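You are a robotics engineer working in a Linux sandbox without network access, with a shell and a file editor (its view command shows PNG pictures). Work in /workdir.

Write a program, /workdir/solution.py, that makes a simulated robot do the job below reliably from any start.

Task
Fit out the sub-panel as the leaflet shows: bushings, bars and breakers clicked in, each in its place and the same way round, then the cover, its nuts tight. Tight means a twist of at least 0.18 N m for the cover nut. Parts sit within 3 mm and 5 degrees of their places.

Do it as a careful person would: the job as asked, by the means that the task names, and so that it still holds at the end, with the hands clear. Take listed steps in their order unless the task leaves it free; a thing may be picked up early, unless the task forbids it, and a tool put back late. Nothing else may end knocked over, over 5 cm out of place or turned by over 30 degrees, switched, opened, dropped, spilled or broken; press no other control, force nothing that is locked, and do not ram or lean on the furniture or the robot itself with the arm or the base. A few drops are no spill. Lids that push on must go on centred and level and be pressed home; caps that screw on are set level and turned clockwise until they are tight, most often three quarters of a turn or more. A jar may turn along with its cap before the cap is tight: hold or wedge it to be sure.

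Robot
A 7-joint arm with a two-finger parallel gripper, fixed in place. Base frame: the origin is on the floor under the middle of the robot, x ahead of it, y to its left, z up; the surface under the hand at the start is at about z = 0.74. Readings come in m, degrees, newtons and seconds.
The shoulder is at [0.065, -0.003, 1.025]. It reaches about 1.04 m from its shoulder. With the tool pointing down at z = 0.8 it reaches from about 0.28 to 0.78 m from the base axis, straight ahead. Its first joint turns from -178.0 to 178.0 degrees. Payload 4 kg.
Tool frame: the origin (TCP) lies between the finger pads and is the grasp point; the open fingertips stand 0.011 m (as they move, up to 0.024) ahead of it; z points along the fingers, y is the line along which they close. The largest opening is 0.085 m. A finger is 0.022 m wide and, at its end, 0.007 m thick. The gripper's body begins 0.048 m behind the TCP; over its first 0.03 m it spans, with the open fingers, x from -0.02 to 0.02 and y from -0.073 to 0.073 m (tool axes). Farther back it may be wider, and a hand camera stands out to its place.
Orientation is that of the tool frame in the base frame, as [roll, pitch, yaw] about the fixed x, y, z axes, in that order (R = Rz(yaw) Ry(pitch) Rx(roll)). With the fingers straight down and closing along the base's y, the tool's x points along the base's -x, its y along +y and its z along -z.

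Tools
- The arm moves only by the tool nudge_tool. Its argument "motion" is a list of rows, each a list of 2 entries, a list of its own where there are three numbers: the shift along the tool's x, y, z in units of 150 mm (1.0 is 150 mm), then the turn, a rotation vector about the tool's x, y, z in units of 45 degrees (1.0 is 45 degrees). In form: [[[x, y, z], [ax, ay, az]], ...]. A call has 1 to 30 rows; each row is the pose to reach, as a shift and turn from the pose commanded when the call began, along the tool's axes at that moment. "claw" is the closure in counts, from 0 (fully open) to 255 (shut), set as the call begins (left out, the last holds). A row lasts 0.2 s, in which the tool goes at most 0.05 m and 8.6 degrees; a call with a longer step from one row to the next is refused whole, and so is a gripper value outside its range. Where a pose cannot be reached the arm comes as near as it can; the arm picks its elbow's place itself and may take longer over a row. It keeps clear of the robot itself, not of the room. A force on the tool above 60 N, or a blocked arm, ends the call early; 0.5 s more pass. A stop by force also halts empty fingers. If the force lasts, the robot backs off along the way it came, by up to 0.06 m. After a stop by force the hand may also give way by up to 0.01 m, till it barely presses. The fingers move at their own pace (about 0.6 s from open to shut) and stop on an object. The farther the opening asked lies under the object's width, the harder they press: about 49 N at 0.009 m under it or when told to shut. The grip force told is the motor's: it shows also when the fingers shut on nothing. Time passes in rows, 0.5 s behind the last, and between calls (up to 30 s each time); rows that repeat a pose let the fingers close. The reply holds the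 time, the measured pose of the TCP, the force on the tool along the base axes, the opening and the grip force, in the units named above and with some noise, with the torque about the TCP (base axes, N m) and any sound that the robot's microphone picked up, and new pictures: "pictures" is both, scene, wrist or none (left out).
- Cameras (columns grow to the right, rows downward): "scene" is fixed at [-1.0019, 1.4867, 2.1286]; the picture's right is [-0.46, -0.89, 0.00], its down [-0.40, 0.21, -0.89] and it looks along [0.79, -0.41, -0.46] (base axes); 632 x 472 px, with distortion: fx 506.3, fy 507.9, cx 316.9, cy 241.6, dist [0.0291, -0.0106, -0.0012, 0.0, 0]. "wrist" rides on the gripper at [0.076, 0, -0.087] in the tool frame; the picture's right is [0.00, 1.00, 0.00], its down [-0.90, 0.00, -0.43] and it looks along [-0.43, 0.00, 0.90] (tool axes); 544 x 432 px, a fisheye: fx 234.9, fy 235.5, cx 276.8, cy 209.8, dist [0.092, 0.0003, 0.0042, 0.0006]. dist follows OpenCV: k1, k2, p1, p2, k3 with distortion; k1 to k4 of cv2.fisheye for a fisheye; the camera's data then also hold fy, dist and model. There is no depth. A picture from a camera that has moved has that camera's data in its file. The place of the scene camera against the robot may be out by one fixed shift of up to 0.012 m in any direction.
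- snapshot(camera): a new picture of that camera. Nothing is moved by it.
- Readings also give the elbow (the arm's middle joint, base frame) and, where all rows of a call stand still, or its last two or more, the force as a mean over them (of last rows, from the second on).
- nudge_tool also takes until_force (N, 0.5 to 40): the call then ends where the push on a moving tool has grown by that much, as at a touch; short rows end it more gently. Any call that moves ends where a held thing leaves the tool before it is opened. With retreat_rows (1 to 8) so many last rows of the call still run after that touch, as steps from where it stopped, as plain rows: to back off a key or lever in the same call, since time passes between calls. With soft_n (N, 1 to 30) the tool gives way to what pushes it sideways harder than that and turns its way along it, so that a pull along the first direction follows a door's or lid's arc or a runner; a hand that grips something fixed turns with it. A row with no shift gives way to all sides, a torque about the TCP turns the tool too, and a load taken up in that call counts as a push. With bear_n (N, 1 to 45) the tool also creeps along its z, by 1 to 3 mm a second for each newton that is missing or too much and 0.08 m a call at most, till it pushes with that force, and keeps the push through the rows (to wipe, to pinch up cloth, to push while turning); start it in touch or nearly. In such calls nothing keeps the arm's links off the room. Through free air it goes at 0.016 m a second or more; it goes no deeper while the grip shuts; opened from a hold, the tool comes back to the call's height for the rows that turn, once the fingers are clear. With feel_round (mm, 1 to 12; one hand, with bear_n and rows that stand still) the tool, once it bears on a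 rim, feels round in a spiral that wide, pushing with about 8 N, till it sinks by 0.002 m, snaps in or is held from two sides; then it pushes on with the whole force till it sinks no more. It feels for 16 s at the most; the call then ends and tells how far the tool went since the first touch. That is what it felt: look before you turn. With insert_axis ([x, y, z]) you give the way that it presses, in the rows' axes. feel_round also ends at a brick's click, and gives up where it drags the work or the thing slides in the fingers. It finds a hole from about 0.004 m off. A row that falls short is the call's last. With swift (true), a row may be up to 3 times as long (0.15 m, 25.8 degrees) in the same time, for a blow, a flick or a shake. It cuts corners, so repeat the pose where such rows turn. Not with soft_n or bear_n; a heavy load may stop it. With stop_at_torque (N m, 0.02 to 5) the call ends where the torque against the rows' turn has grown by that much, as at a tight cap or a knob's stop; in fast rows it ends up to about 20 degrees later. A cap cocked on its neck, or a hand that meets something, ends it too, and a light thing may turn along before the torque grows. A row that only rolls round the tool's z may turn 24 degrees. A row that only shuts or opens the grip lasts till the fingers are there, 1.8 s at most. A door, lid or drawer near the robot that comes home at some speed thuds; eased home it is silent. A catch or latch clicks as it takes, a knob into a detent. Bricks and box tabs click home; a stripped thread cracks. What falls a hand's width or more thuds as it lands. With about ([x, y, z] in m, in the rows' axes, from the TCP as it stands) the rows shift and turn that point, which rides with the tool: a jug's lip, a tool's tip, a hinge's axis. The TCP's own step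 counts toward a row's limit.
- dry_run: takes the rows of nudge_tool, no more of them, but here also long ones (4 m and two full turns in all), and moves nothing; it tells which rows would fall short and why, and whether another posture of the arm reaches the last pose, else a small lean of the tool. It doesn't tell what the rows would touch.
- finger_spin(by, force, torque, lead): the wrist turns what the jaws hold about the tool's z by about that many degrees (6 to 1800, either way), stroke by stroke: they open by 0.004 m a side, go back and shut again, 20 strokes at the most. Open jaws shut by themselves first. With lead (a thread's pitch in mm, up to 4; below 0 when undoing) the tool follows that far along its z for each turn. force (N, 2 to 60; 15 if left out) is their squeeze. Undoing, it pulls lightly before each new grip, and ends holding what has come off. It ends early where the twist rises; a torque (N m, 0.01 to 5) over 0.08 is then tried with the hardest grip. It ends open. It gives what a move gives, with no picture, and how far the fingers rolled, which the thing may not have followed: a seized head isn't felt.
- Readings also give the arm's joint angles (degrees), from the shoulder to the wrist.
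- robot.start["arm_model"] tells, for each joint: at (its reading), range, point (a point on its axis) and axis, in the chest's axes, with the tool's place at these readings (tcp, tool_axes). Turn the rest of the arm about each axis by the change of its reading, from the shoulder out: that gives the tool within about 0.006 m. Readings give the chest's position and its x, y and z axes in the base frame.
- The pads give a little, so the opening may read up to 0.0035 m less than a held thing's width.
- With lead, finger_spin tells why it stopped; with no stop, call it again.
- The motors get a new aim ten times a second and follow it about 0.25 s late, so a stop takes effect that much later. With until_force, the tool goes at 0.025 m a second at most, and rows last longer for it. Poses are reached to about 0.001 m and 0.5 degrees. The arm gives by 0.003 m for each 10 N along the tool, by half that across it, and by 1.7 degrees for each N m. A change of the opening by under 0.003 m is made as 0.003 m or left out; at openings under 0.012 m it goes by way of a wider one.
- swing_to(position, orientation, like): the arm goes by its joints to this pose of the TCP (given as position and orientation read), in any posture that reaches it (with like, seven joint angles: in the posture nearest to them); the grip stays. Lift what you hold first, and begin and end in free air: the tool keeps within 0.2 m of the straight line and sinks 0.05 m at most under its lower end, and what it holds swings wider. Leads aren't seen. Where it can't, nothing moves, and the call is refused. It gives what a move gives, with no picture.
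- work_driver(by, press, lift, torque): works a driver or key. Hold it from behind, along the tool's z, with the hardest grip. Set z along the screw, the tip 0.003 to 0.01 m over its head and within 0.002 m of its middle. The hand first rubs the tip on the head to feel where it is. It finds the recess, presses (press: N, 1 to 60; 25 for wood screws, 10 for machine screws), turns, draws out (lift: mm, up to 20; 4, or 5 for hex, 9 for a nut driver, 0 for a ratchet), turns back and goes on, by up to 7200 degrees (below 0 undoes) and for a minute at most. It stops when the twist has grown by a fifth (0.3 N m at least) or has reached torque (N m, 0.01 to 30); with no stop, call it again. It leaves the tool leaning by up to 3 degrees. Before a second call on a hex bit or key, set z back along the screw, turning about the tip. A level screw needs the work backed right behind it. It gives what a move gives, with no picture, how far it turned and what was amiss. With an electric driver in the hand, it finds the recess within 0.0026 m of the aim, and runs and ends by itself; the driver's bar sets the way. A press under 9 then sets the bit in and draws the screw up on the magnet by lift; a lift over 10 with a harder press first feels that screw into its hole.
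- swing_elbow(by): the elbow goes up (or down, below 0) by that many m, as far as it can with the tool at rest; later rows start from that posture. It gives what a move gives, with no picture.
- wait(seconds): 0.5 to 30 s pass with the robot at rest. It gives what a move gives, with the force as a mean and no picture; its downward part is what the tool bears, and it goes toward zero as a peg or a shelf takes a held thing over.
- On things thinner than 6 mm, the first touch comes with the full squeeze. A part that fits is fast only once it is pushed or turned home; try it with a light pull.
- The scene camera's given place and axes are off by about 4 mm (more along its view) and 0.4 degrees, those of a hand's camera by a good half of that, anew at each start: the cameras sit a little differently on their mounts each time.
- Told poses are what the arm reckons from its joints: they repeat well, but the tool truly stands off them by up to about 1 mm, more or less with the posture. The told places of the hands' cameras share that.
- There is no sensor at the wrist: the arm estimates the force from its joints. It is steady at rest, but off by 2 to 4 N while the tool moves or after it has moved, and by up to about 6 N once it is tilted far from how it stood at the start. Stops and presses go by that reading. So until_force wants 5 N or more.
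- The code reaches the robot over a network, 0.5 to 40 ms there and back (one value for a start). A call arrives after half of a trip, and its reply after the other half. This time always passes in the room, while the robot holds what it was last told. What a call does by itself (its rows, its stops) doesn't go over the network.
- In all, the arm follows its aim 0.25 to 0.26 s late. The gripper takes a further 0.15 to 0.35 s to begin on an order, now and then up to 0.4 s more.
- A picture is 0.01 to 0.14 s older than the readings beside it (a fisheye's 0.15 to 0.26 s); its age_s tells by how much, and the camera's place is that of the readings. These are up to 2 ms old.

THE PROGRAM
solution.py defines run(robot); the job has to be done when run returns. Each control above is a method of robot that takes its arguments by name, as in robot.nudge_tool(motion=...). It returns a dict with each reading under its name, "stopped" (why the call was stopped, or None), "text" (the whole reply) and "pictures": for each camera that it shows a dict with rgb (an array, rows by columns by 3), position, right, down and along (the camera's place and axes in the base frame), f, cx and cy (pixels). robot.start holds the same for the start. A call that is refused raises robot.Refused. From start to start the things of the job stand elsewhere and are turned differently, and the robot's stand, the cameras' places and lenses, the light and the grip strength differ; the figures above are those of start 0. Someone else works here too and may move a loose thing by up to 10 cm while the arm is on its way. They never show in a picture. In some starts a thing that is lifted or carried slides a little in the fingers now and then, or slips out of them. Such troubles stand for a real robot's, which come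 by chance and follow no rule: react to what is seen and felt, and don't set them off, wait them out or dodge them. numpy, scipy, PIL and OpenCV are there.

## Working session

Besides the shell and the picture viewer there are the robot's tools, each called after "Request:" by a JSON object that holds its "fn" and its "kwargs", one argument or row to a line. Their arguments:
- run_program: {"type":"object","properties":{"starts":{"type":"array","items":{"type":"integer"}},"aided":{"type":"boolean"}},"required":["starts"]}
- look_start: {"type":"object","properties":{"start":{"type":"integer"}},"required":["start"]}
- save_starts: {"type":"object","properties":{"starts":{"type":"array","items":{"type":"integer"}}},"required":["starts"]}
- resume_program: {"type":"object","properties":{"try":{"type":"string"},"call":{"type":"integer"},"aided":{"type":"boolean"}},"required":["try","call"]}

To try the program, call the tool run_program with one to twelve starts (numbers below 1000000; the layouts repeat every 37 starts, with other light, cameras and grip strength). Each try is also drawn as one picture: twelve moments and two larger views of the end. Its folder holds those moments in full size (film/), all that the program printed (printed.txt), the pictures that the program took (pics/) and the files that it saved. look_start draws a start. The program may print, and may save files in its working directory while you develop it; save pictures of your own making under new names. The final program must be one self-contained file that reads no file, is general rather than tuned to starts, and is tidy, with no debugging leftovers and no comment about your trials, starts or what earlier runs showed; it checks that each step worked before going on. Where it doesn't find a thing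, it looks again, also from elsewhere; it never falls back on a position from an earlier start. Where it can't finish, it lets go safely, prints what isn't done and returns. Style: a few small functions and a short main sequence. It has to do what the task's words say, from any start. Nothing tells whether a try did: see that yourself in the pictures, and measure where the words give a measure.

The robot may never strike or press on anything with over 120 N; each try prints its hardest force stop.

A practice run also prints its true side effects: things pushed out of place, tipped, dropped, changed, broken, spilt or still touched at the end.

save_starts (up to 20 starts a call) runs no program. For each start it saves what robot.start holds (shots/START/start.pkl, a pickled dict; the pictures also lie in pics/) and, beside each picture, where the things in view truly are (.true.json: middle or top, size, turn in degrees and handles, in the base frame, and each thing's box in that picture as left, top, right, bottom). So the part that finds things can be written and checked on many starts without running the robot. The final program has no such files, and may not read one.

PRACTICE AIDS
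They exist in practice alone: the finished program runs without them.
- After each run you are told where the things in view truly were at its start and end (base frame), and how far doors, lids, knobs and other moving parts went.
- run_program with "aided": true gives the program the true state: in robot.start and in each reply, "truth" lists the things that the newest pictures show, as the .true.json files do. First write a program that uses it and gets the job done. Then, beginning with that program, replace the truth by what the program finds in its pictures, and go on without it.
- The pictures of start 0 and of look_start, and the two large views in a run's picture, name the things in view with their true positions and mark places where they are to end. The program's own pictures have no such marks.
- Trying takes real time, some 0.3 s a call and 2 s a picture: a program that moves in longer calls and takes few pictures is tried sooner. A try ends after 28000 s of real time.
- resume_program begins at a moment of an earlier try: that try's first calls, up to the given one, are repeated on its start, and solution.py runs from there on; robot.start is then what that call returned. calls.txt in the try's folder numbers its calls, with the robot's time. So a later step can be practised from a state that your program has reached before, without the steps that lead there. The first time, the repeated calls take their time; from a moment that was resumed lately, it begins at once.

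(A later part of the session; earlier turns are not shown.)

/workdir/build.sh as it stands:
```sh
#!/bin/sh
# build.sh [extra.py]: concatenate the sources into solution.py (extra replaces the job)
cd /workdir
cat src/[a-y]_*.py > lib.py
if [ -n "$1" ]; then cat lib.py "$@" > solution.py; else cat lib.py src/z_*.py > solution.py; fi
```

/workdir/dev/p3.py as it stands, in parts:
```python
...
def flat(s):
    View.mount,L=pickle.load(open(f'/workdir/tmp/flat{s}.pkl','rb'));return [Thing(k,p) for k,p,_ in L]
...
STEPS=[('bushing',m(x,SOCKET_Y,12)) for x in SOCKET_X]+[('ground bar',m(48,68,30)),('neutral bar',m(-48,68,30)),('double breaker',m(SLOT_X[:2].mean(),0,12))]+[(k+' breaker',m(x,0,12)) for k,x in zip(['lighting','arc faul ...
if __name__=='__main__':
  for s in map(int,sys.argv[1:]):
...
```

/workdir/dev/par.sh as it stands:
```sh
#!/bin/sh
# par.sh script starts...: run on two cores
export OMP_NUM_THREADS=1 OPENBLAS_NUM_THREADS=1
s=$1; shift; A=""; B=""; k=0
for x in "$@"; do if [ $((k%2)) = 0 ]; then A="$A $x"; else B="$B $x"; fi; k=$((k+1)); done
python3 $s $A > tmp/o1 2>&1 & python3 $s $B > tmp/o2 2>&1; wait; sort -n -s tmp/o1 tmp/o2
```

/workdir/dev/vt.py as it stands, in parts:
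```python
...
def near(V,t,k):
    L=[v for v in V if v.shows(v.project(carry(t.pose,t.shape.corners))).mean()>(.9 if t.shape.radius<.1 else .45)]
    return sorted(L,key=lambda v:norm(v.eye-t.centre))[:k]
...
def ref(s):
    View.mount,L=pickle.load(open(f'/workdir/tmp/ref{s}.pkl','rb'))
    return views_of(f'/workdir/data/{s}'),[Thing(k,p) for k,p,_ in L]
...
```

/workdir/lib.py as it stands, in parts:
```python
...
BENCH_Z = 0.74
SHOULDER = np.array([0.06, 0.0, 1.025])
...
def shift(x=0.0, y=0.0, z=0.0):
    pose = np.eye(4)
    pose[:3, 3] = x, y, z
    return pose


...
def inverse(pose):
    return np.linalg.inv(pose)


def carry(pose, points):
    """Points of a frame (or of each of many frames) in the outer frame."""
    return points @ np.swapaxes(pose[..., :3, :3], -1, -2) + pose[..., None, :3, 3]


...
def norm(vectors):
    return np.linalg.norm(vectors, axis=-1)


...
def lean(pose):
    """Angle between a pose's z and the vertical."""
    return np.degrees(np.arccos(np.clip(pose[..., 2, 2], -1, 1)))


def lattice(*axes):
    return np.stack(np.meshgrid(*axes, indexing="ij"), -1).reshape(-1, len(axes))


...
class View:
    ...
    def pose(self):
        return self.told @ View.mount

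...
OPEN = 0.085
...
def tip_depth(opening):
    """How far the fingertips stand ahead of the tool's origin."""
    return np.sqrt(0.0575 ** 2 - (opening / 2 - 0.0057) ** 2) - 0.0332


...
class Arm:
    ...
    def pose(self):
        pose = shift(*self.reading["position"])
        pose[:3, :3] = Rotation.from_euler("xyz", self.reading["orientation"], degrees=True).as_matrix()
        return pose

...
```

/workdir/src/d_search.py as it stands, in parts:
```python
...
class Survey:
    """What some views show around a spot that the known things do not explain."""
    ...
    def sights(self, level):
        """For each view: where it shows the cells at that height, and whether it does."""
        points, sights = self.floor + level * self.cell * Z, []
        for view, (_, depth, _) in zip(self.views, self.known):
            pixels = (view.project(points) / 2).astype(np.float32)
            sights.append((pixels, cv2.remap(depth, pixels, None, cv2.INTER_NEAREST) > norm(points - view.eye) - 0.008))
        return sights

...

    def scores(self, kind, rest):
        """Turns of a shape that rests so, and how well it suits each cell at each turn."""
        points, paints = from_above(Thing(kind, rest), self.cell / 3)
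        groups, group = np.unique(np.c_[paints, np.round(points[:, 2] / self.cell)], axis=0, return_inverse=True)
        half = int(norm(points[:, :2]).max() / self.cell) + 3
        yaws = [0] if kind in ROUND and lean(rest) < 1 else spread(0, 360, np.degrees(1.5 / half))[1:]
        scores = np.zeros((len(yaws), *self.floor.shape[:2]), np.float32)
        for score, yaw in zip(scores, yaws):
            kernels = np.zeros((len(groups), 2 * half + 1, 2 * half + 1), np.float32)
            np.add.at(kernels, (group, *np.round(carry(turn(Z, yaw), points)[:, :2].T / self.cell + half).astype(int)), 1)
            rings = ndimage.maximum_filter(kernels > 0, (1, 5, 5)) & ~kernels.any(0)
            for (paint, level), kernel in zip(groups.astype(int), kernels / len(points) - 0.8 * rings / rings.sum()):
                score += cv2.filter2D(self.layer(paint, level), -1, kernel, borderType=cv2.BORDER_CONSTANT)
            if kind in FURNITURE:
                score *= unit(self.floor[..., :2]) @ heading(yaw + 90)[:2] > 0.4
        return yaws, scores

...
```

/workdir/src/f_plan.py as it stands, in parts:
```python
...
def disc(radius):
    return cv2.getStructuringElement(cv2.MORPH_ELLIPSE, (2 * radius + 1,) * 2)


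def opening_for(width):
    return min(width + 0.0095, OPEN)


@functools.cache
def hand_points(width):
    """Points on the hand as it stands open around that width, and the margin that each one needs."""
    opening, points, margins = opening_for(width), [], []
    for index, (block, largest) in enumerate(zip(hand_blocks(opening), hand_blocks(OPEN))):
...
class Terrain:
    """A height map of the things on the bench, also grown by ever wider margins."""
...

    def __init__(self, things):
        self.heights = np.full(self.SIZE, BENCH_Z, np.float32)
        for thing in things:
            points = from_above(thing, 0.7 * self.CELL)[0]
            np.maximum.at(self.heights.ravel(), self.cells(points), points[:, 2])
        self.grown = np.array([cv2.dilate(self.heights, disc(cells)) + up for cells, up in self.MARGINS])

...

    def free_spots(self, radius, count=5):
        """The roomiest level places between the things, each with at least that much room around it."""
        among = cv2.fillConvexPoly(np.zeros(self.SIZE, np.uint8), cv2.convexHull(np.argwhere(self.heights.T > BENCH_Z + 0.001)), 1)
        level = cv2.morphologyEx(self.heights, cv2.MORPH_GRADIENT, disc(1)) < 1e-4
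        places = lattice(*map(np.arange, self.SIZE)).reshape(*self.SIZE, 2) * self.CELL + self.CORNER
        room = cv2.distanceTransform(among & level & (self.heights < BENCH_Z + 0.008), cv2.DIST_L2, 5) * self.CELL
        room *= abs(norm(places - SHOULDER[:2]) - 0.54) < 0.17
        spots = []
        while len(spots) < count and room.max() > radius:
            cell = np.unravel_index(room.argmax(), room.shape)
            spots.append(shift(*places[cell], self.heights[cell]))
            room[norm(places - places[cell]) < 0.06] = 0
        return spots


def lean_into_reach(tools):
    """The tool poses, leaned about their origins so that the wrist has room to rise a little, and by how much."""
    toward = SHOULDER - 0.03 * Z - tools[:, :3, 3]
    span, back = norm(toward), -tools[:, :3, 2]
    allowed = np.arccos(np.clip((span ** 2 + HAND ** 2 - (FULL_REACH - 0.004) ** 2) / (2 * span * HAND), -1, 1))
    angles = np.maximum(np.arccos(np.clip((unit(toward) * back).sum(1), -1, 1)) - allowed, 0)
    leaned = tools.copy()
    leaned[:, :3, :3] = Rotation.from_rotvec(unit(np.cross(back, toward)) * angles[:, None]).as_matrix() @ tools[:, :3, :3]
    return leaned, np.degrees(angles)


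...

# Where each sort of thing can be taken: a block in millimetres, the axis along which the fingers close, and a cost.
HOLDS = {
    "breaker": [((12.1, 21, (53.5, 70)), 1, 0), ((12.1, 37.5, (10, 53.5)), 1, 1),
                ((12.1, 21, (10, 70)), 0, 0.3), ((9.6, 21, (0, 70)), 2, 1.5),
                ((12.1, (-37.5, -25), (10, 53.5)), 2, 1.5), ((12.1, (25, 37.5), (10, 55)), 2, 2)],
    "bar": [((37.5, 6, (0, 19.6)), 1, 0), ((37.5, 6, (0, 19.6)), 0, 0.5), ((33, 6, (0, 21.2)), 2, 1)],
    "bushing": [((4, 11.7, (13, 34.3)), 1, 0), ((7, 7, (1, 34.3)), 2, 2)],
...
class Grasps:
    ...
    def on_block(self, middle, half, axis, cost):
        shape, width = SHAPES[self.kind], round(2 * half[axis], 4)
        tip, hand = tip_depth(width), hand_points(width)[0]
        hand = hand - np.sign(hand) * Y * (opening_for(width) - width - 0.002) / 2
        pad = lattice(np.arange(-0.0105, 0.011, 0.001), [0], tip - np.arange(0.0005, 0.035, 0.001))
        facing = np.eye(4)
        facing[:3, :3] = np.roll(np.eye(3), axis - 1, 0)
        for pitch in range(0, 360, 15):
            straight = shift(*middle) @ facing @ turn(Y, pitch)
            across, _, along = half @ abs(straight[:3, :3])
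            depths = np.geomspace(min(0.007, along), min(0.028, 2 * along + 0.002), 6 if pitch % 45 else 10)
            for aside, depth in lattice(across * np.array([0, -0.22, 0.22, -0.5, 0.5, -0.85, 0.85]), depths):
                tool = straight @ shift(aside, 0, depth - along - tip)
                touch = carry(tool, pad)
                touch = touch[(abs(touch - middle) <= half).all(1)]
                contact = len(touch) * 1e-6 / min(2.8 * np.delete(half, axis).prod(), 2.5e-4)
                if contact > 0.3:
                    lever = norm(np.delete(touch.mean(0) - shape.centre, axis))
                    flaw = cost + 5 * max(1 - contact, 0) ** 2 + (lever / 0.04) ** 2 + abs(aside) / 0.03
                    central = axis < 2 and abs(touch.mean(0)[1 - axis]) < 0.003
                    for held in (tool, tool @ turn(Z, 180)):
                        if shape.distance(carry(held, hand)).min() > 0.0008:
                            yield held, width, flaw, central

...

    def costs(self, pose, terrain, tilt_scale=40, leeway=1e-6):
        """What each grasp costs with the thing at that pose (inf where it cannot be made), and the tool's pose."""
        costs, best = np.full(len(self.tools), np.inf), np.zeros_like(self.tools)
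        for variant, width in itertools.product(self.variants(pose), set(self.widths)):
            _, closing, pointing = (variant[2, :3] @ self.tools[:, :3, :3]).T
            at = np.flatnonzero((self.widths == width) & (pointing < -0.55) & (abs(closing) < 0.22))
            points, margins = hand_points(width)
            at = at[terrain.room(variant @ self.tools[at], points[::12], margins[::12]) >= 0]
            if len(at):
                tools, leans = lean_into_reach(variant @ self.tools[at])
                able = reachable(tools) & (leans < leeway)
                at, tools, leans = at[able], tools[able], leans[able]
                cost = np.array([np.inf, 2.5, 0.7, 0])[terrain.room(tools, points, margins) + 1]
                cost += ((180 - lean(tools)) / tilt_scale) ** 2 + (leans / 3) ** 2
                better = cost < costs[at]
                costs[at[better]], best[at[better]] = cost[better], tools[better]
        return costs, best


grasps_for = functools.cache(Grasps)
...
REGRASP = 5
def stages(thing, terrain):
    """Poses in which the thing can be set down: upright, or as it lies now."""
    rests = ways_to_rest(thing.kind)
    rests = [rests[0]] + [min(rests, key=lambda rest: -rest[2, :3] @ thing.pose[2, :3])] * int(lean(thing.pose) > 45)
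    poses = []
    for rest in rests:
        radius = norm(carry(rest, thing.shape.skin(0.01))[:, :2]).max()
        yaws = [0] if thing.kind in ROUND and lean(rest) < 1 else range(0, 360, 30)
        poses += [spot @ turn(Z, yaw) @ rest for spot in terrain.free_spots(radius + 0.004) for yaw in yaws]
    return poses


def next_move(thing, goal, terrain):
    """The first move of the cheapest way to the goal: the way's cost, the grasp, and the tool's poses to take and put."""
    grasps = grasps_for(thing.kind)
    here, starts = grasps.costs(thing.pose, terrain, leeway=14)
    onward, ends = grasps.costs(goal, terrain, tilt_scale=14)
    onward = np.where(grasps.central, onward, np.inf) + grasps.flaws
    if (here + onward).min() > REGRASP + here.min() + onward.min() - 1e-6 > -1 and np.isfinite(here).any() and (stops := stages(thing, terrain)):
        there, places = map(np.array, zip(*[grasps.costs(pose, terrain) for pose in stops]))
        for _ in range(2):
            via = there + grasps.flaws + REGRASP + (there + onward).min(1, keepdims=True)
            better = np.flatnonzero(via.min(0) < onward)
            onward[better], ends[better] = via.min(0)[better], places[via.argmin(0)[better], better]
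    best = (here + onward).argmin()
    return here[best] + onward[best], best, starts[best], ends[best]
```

View /workdir/tmp/a.png

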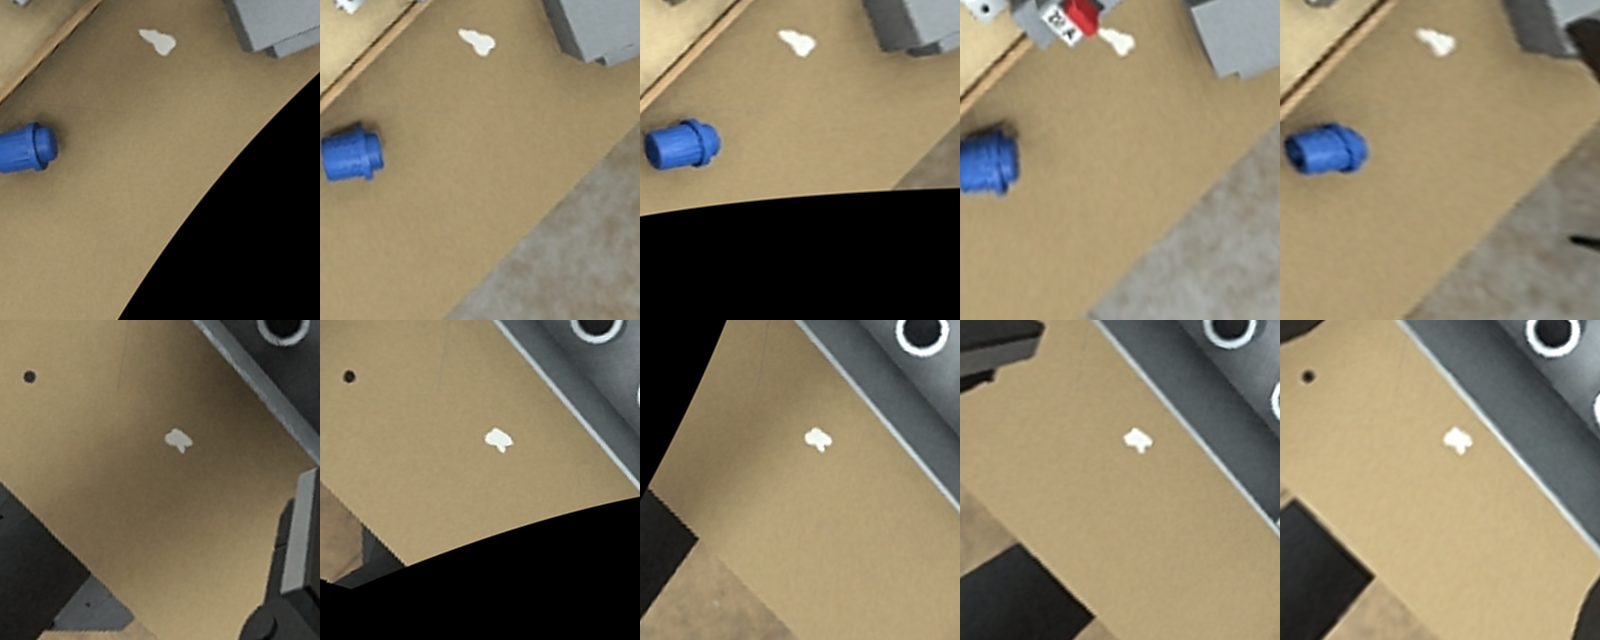

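```bash
cd /workdir && python3 - <<'EOF'
p='/workdir/src/d_search.py';s=open(p).read()
s=s.replace('''    def scores(self, kind, rest):''','''    def bench(self, spot):
        """The corners of the bare top around a spot."""
        total = sum(seen * cv2.remap(explained, pixels, None, cv2.INTER_LINEAR)
                    for (_, _, explained), (pixels, seen) in zip(self.known, self.sights(0)))
        bare = total > 0.68 * (0.2 + sum(seen for _, seen in self.sights(0)))
        patches, _ = ndimage.label(ndimage.binary_opening(bare, iterations=round(0.02 / self.cell)))
        return self.floor[bare & np.isin(patches, patches[(patches > 0) & (norm(self.floor - spot) < 0.22)])]

    def scores(self, kind, rest):''')
open(p,'w').write(s)
p='/workdir/src/f_plan.py';s=open(p).read()
a=s.index('    def free_spots');b=s.index('def lean_into_reach')
s=s[:a]+'''    def free_spots(self, radius, near, count=5):
        """Level places well inside the bench's edge, with room for a thing of that radius and, if possible, the hand."""
        outline = cv2.convexHull(((self.bench[:, :2] - self.CORNER) / self.CELL).astype(np.int32)[:, ::-1])
        level = (cv2.morphologyEx(self.heights, cv2.MORPH_GRADIENT, disc(1)) < 1e-4) & (self.heights < BENCH_Z + 0.008)
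        inside, room = (cv2.distanceTransform(np.uint8(area), cv2.DIST_L2, 5) * self.CELL
                        for area in (cv2.fillConvexPoly(np.zeros(self.SIZE), outline, 1), level))
        places = lattice(*map(np.arange, self.SIZE)).reshape(*self.SIZE, 2) * self.CELL + self.CORNER
        off_middle = abs(norm(places - SHOULDER[:2]) - 0.54)
        score = 1 + np.minimum(room, 0.085) - 0.1 * off_middle - 0.03 * norm(places - near[:2])
        score *= (room > radius + 0.004) & (inside > max(radius, 0.035) + 0.012) & (off_middle < 0.18)
        spots = []
        while len(spots) < count and score.any():
            cell = np.unravel_index(score.argmax(), score.shape)
            spots.append(shift(*places[cell], self.heights[cell]))
            score[norm(places - places[cell]) < 0.09] = 0
        return spots


'''+s[b:]
s=s.replace('''    def __init__(self, things):
        self.heights = np.full(self.SIZE, BENCH_Z, np.float32)''','''    def __init__(self, things, bench):
        self.heights, self.bench = np.full(self.SIZE, BENCH_Z, np.float32), bench''')
s=s.replace('''def opening_for(width):
    return min(width + 0.0095, OPEN)


@functools.cache
def hand_points(width):
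    """Points on the hand as it stands open around that width, and the margin that each one needs."""
    opening, points, margins = opening_for(width), [], []''','''@functools.cache
def hand_points(width, play):
    """Points on the hand as it stands open around that width, and the margin that each one needs."""
    opening, points, margins = min(width + play, OPEN), [], []''')
s=s.replace('''        tip, hand = tip_depth(width), hand_points(width)[0]
        hand = hand - np.sign(hand) * Y * (opening_for(width) - width - 0.002) / 2
''','''        tip, hand = tip_depth(width), hand_points(width, 0.002)[0]
''')
s=s.replace("np.geomspace(min(0.007, along), min(0.028, 2 * along + 0.002), 6 if pitch % 45 else 10)","np.geomspace(0.004, min(0.028, 2 * along + 0.002), 7 if pitch % 45 else 13)")
s=s.replace("tilt_scale=40, leeway=1e-6):","tilt_scale=40, leeway=1e-6, play=PLAY):").replace("points, margins = hand_points(width)\n","points, margins = hand_points(width, play)\n")
s=s.replace("# Where each sort of thing can be taken","PLAY, TIGHT_PLAY = 0.0095, 0.0045\n# Where each sort of thing can be taken")
s=s.replace("terrain.free_spots(radius + 0.004)","terrain.free_spots(radius, thing.centre)")
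a=s.index('def next_move')
s=s[:a]+'''class Move:
    """The first move of the cheapest way to a goal or, with no goal, to any free spot."""

    def __init__(self, thing, goal, terrain):
        grasps = grasps_for(thing.kind)
        (wide, starts), (tight, tight_starts) = (grasps.costs(thing.pose, terrain, leeway=14, play=p) for p in (PLAY, TIGHT_PLAY))
        here = np.where(np.isfinite(wide), wide, tight + 3)
        direct, ends = grasps.costs(thing.pose if goal is None else goal, terrain, tilt_scale=14)
        direct = np.where(grasps.central & (goal is not None), direct, np.inf) + grasps.flaws
        onward = direct.copy()
        if np.isfinite(here).any() and (here + direct).min() >= REGRASP + direct.min() and (stops := stages(thing, terrain)):
            there, places = map(np.array, zip(*[grasps.costs(pose, terrain) for pose in stops]))
            for _ in range(2):
                via = there + grasps.flaws + (goal is not None and REGRASP + (there + onward).min(1, keepdims=True))
                better = np.flatnonzero(via.min(0) < onward)
                onward[better], ends[better] = via.min(0)[better], places[via.argmin(0)[better], better]
        best = (here + onward).argmin()
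        self.cost, self.last = here[best] + onward[best], onward[best] == direct[best]
        self.grasp, self.width, self.put = grasps.tools[best], grasps.widths[best], ends[best]
        self.take, self.play = (starts[best], PLAY) if np.isfinite(wide[best]) else (tight_starts[best], TIGHT_PLAY)
'''
open(p,'w').write(s)
p='/workdir/dev/p3.py';s=open(p).read()
a=s.index("if __name__")
s=s[:a]+'''def bench_of(s,K):
    V,_=ref(s);B=Survey(V[1:11],K,np.array([.4,.25]),.75,.007).bench(K[0].centre)
    return np.vstack([B]+[carry(t.pose,t.shape.corners) for t in K if 'board' in t.kind])
if __name__=='__main__':
  for s in map(int,sys.argv[1:]):
    K=flat(s);can=K[0];done=[];out=[];t0=time.time();B=bench_of(s,K)
    for kind,seat in STEPS:
        goal=can.pose@seat;C=[t for t in K if t.kind==kind and t not in done]
        if not C: out.append('NO '+kind);continue
        t=min(C,key=lambda t:(lean(t.pose)>45,norm(t.centre-SHOULDER)));g=grasps_for(kind);o=''
        for k in range(6):
            T=Terrain([x for x in K if x is not t],B);M=Move(t,goal,T);c=M.cost
            if k==0: o+='%s:%.0f'%(kind[:3],c)
            if not np.isfinite(c):
                o=o.upper()+'(r%.2f here%d goal%d)'%(np.hypot(*(t.centre-SHOULDER)[:2]),np.isfinite(g.costs(t.pose,T,leeway=14)[0]).sum(),np.isfinite(g.costs(goal,T)[0][g.central]).sum())
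                for n in sorted([x for x in K if x is not t and x not in done and x.kind.split()[-1] in HOLDS and norm(x.centre-t.centre)<.12],key=lambda x:norm(x.centre-t.centre)):
                    M=Move(n,None,Terrain([x for x in K if x is not n],B))
                    if np.isfinite(M.cost): n.pose=M.put@inverse(M.grasp);o+='PARK '+n.kind[:3];break
                else: break
                continue
            t.pose=M.put@inverse(M.grasp)
            if c>4: o+='[w%.0f %.0f>%.0f%s]'%(M.width*1000,180-lean(M.take),180-lean(M.put),' TIGHT'*(M.play<.005))
            if M.last: break
        t.pose=goal;done.append(t)
        if c>8 or '(' in o or 'TIGHT' in o or k>1 or 'cov' in o: out.append(o)
    print(s,'%.0fs'%(time.time()-t0),' '.join(out),flush=True)
'''
open(p,'w').write(s)
EOF
./build.sh dev/exlib.py && time dev/par.sh dev/p3.py 0 4 6 13 14 16 20 21 22 18
```

```text
0 84s bus:16[w23 7>7][w23 52>45] gro:23[w21 0>0][w75 45>45] neu:24[w21 0>0][w75 45>45] out:16[w75 0>0][w75 45>45] arc:19[w70 16>15][w75 45>45] cov:2
4 87s bus:16[w23 8>8][w23 52>45] bus:17[w33 9>9][w23 52>45] NEU:INF(R0.71 HERE0 GOAL24)PARK ARC(R0.71 HERE0 GOAL24)PARK OUT(r0.71 here0 goal24)PARK dou[w75 0>0][w75 45>45][w75 15>15] out:20[w44 30>30][w75 45>45] cov:1
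6 43s bus:15[w23 7>7][w23 52>45] neu:20[w21 0>0][w75 45>45] out:15[w42 0>0][w75 45>45] cov:2
13 32s bus:16[w23 8>8][w23 52>45] neu:19[w21 0>0][w75 45>45] lig:16[w42 15>15][w75 45>45] out:16[w75 0>0][w75 45>45] cov:1
14 37s BUS:INF(r0.66 here0 goal234)PARK out[w33 12>12][w23 52>45] gro:24[w75 15>15][w75 45>45] neu:22[w21 0>0][w75 45>45] lig:16[w42 15>15][w75 45>45] arc:19[w70 15>15][w75 45>45] cov:9[w10 32>30]
16 37s bus:10[w23 56>30] bus:16[w23 7>7][w23 52>45] gro:18[w75 0>0][w75 45>45] neu:20[w75 0>0][w75 45>45] cov:1
18 23s bus:19[w23 7>23][w23 52>45] lig:18[w70 15>15][w75 45>45] cov:1
20 38s bus:19[w33 31>12][w23 52>45] BUS:INF(R0.37 HERE0 GOAL522)PARK BUS(r0.37 here0 goal522)PARK dou[w23 7>7][w23 52>45] neu:20[w21 0>0][w75 45>45] cov:1
21 35s bus:15[w23 7>7][w23 52>45] neu:26[w21 8>0 TIGHT][w75 45>45] arc:15[w42 0>0][w75 45>45] cov:1
22 14s neu:20[w75 0>0][w75 45>45] arc:16[w75 0>0][w75 45>45] arc:16[w42 8>0][w75 45>45] cov:1
real	3m36.400s
user	7m1.423s
sys	0m3.820s
```

```bash
cd /workdir && grep -a -h -o "stopped[^|]*" runs/01[2-5]_start1/printed.txt | sort | uniq -c | sort -rn | head -20; grep -a -h ">>" runs/01[2-5]_start1/printed.txt | cut -c1-420 | sort | uniq | head -20; head -c 900 runs/015_start1/calls.txt
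```

```text
      5 stopped in row 4: it sank and bears agai 
      4 stopped: the grip shut on nothing']
      2 stopped: the jaws are shut, and hold nothing']
      2 stopped']})")
      2 stopped in row 4: it sank and bears again, or is held from two sides; the commanded pose is now the measured one']
      1 stopped: the twist at the wrist rose to the torque asked for']
      1 stopped in row 8: the torque grew by the amount asked; the commanded p 
      1 stopped in row 5: the held thing left the tool; the commanded pose is  
      1 stopped in row 4: the torque grew by the amount asked; the commanded p 
      1 stopped in row 1: the held thing left the tool; the commanded pose is  
      1 stopped in row 10: the torque grew by the amount asked; the commanded  
     >> ['fingers rolled: 0.0', 'strokes: 0', 'stopped: the jaws are shut, and hold nothing']
     >> ['fingers rolled: 180.0', 'strokes: 2', 'stopped: the grip shut on nothing']
     >> ['fingers rolled: 218.0', 'strokes: 3', 'stopped: the grip shut on nothing']
     >> ['fingers rolled: 244.0', 'strokes: 4', 'stopped: the twist at the wrist rose to the torque asked for']
     >> ['fingers rolled: 290.0', 'strokes: 3', 'stopped: the grip shut on nothing']
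     >> ['fingers rolled: 720.0', 'strokes: 5']
     >> ['fingers rolled: 843.0', 'strokes: 6', 'stopped: the grip shut on nothing']
     >> ['the tool went since the first touch: [-0.0006, 0.0006, 0.0]']
     >> ['the tool went since the first touch: [-0.0017, -0.0029, -0.0054]', 'stopped in row 4: it sank and bears again, or is held from two sides; the commanded pose is now the measured one']
     >> ['the tool went since the first touch: [-0.0034, 0.0014, -0.0091]', 'heard: snap', 'stopped in row 4: it sank and bears again, or is held from two sides; the commanded pose is now the measured one']
     >> ['the tool went since the first touch: [-0.0104, -0.0002, -0.0012]']
     >> ['the tool went since the first touch: [0.006, -0.0038, -0.0043]']
     >> []
1 1.2 s nudge_tool
2 10.2 s swing_to
3 11.8 s nudge_tool
4 15.5 s nudge_tool
5 16.9 s nudge_tool
6 17.9 s nudge_tool
7 19.1 s nudge_tool
8 19.8 s nudge_tool
9 24.4 s nudge_tool
10 25.1 s nudge_tool
11 28.0 s nudge_tool
12 29.8 s nudge_tool
13 30.9 s nudge_tool
14 32.2 s nudge_tool
15 32.9 s nudge_tool
16 34.1 s nudge_tool
17 38.0 s nudge_tool
18 38.7 s nudge_tool
19 40.0 s nudge_tool
20 41.1 s nudge_tool
21 42.0 s nudge_tool
22 44.6 s nudge_tool
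23 47.1 s nudge_tool
24 48.6 s nudge_tool
25 52.1 s nudge_tool
26 53.7 s nudge_tool
27 54.4 s nudge_tool
28 60.7 s nudge_tool
29 61.9 s nudge_tool
30 70.4 s nudge_tool
31 71.5 s nudge_tool
32 77.7 s nudge_tool
33 78.8 s nudge_tool
34 84.9 s nudge_tool
35 85.9 s nudge_tool
36 92.0 s nudge_tool
37 93.1 s nudge_tool
38 99.7 s nudge_tool
39 100.8 s nudge_tool
40 106.9 s nudge_tool
41 108.3 s nudge_tool
42 114.8 s nudge_tool
43 116.0 s nudge_tool
44 1
```

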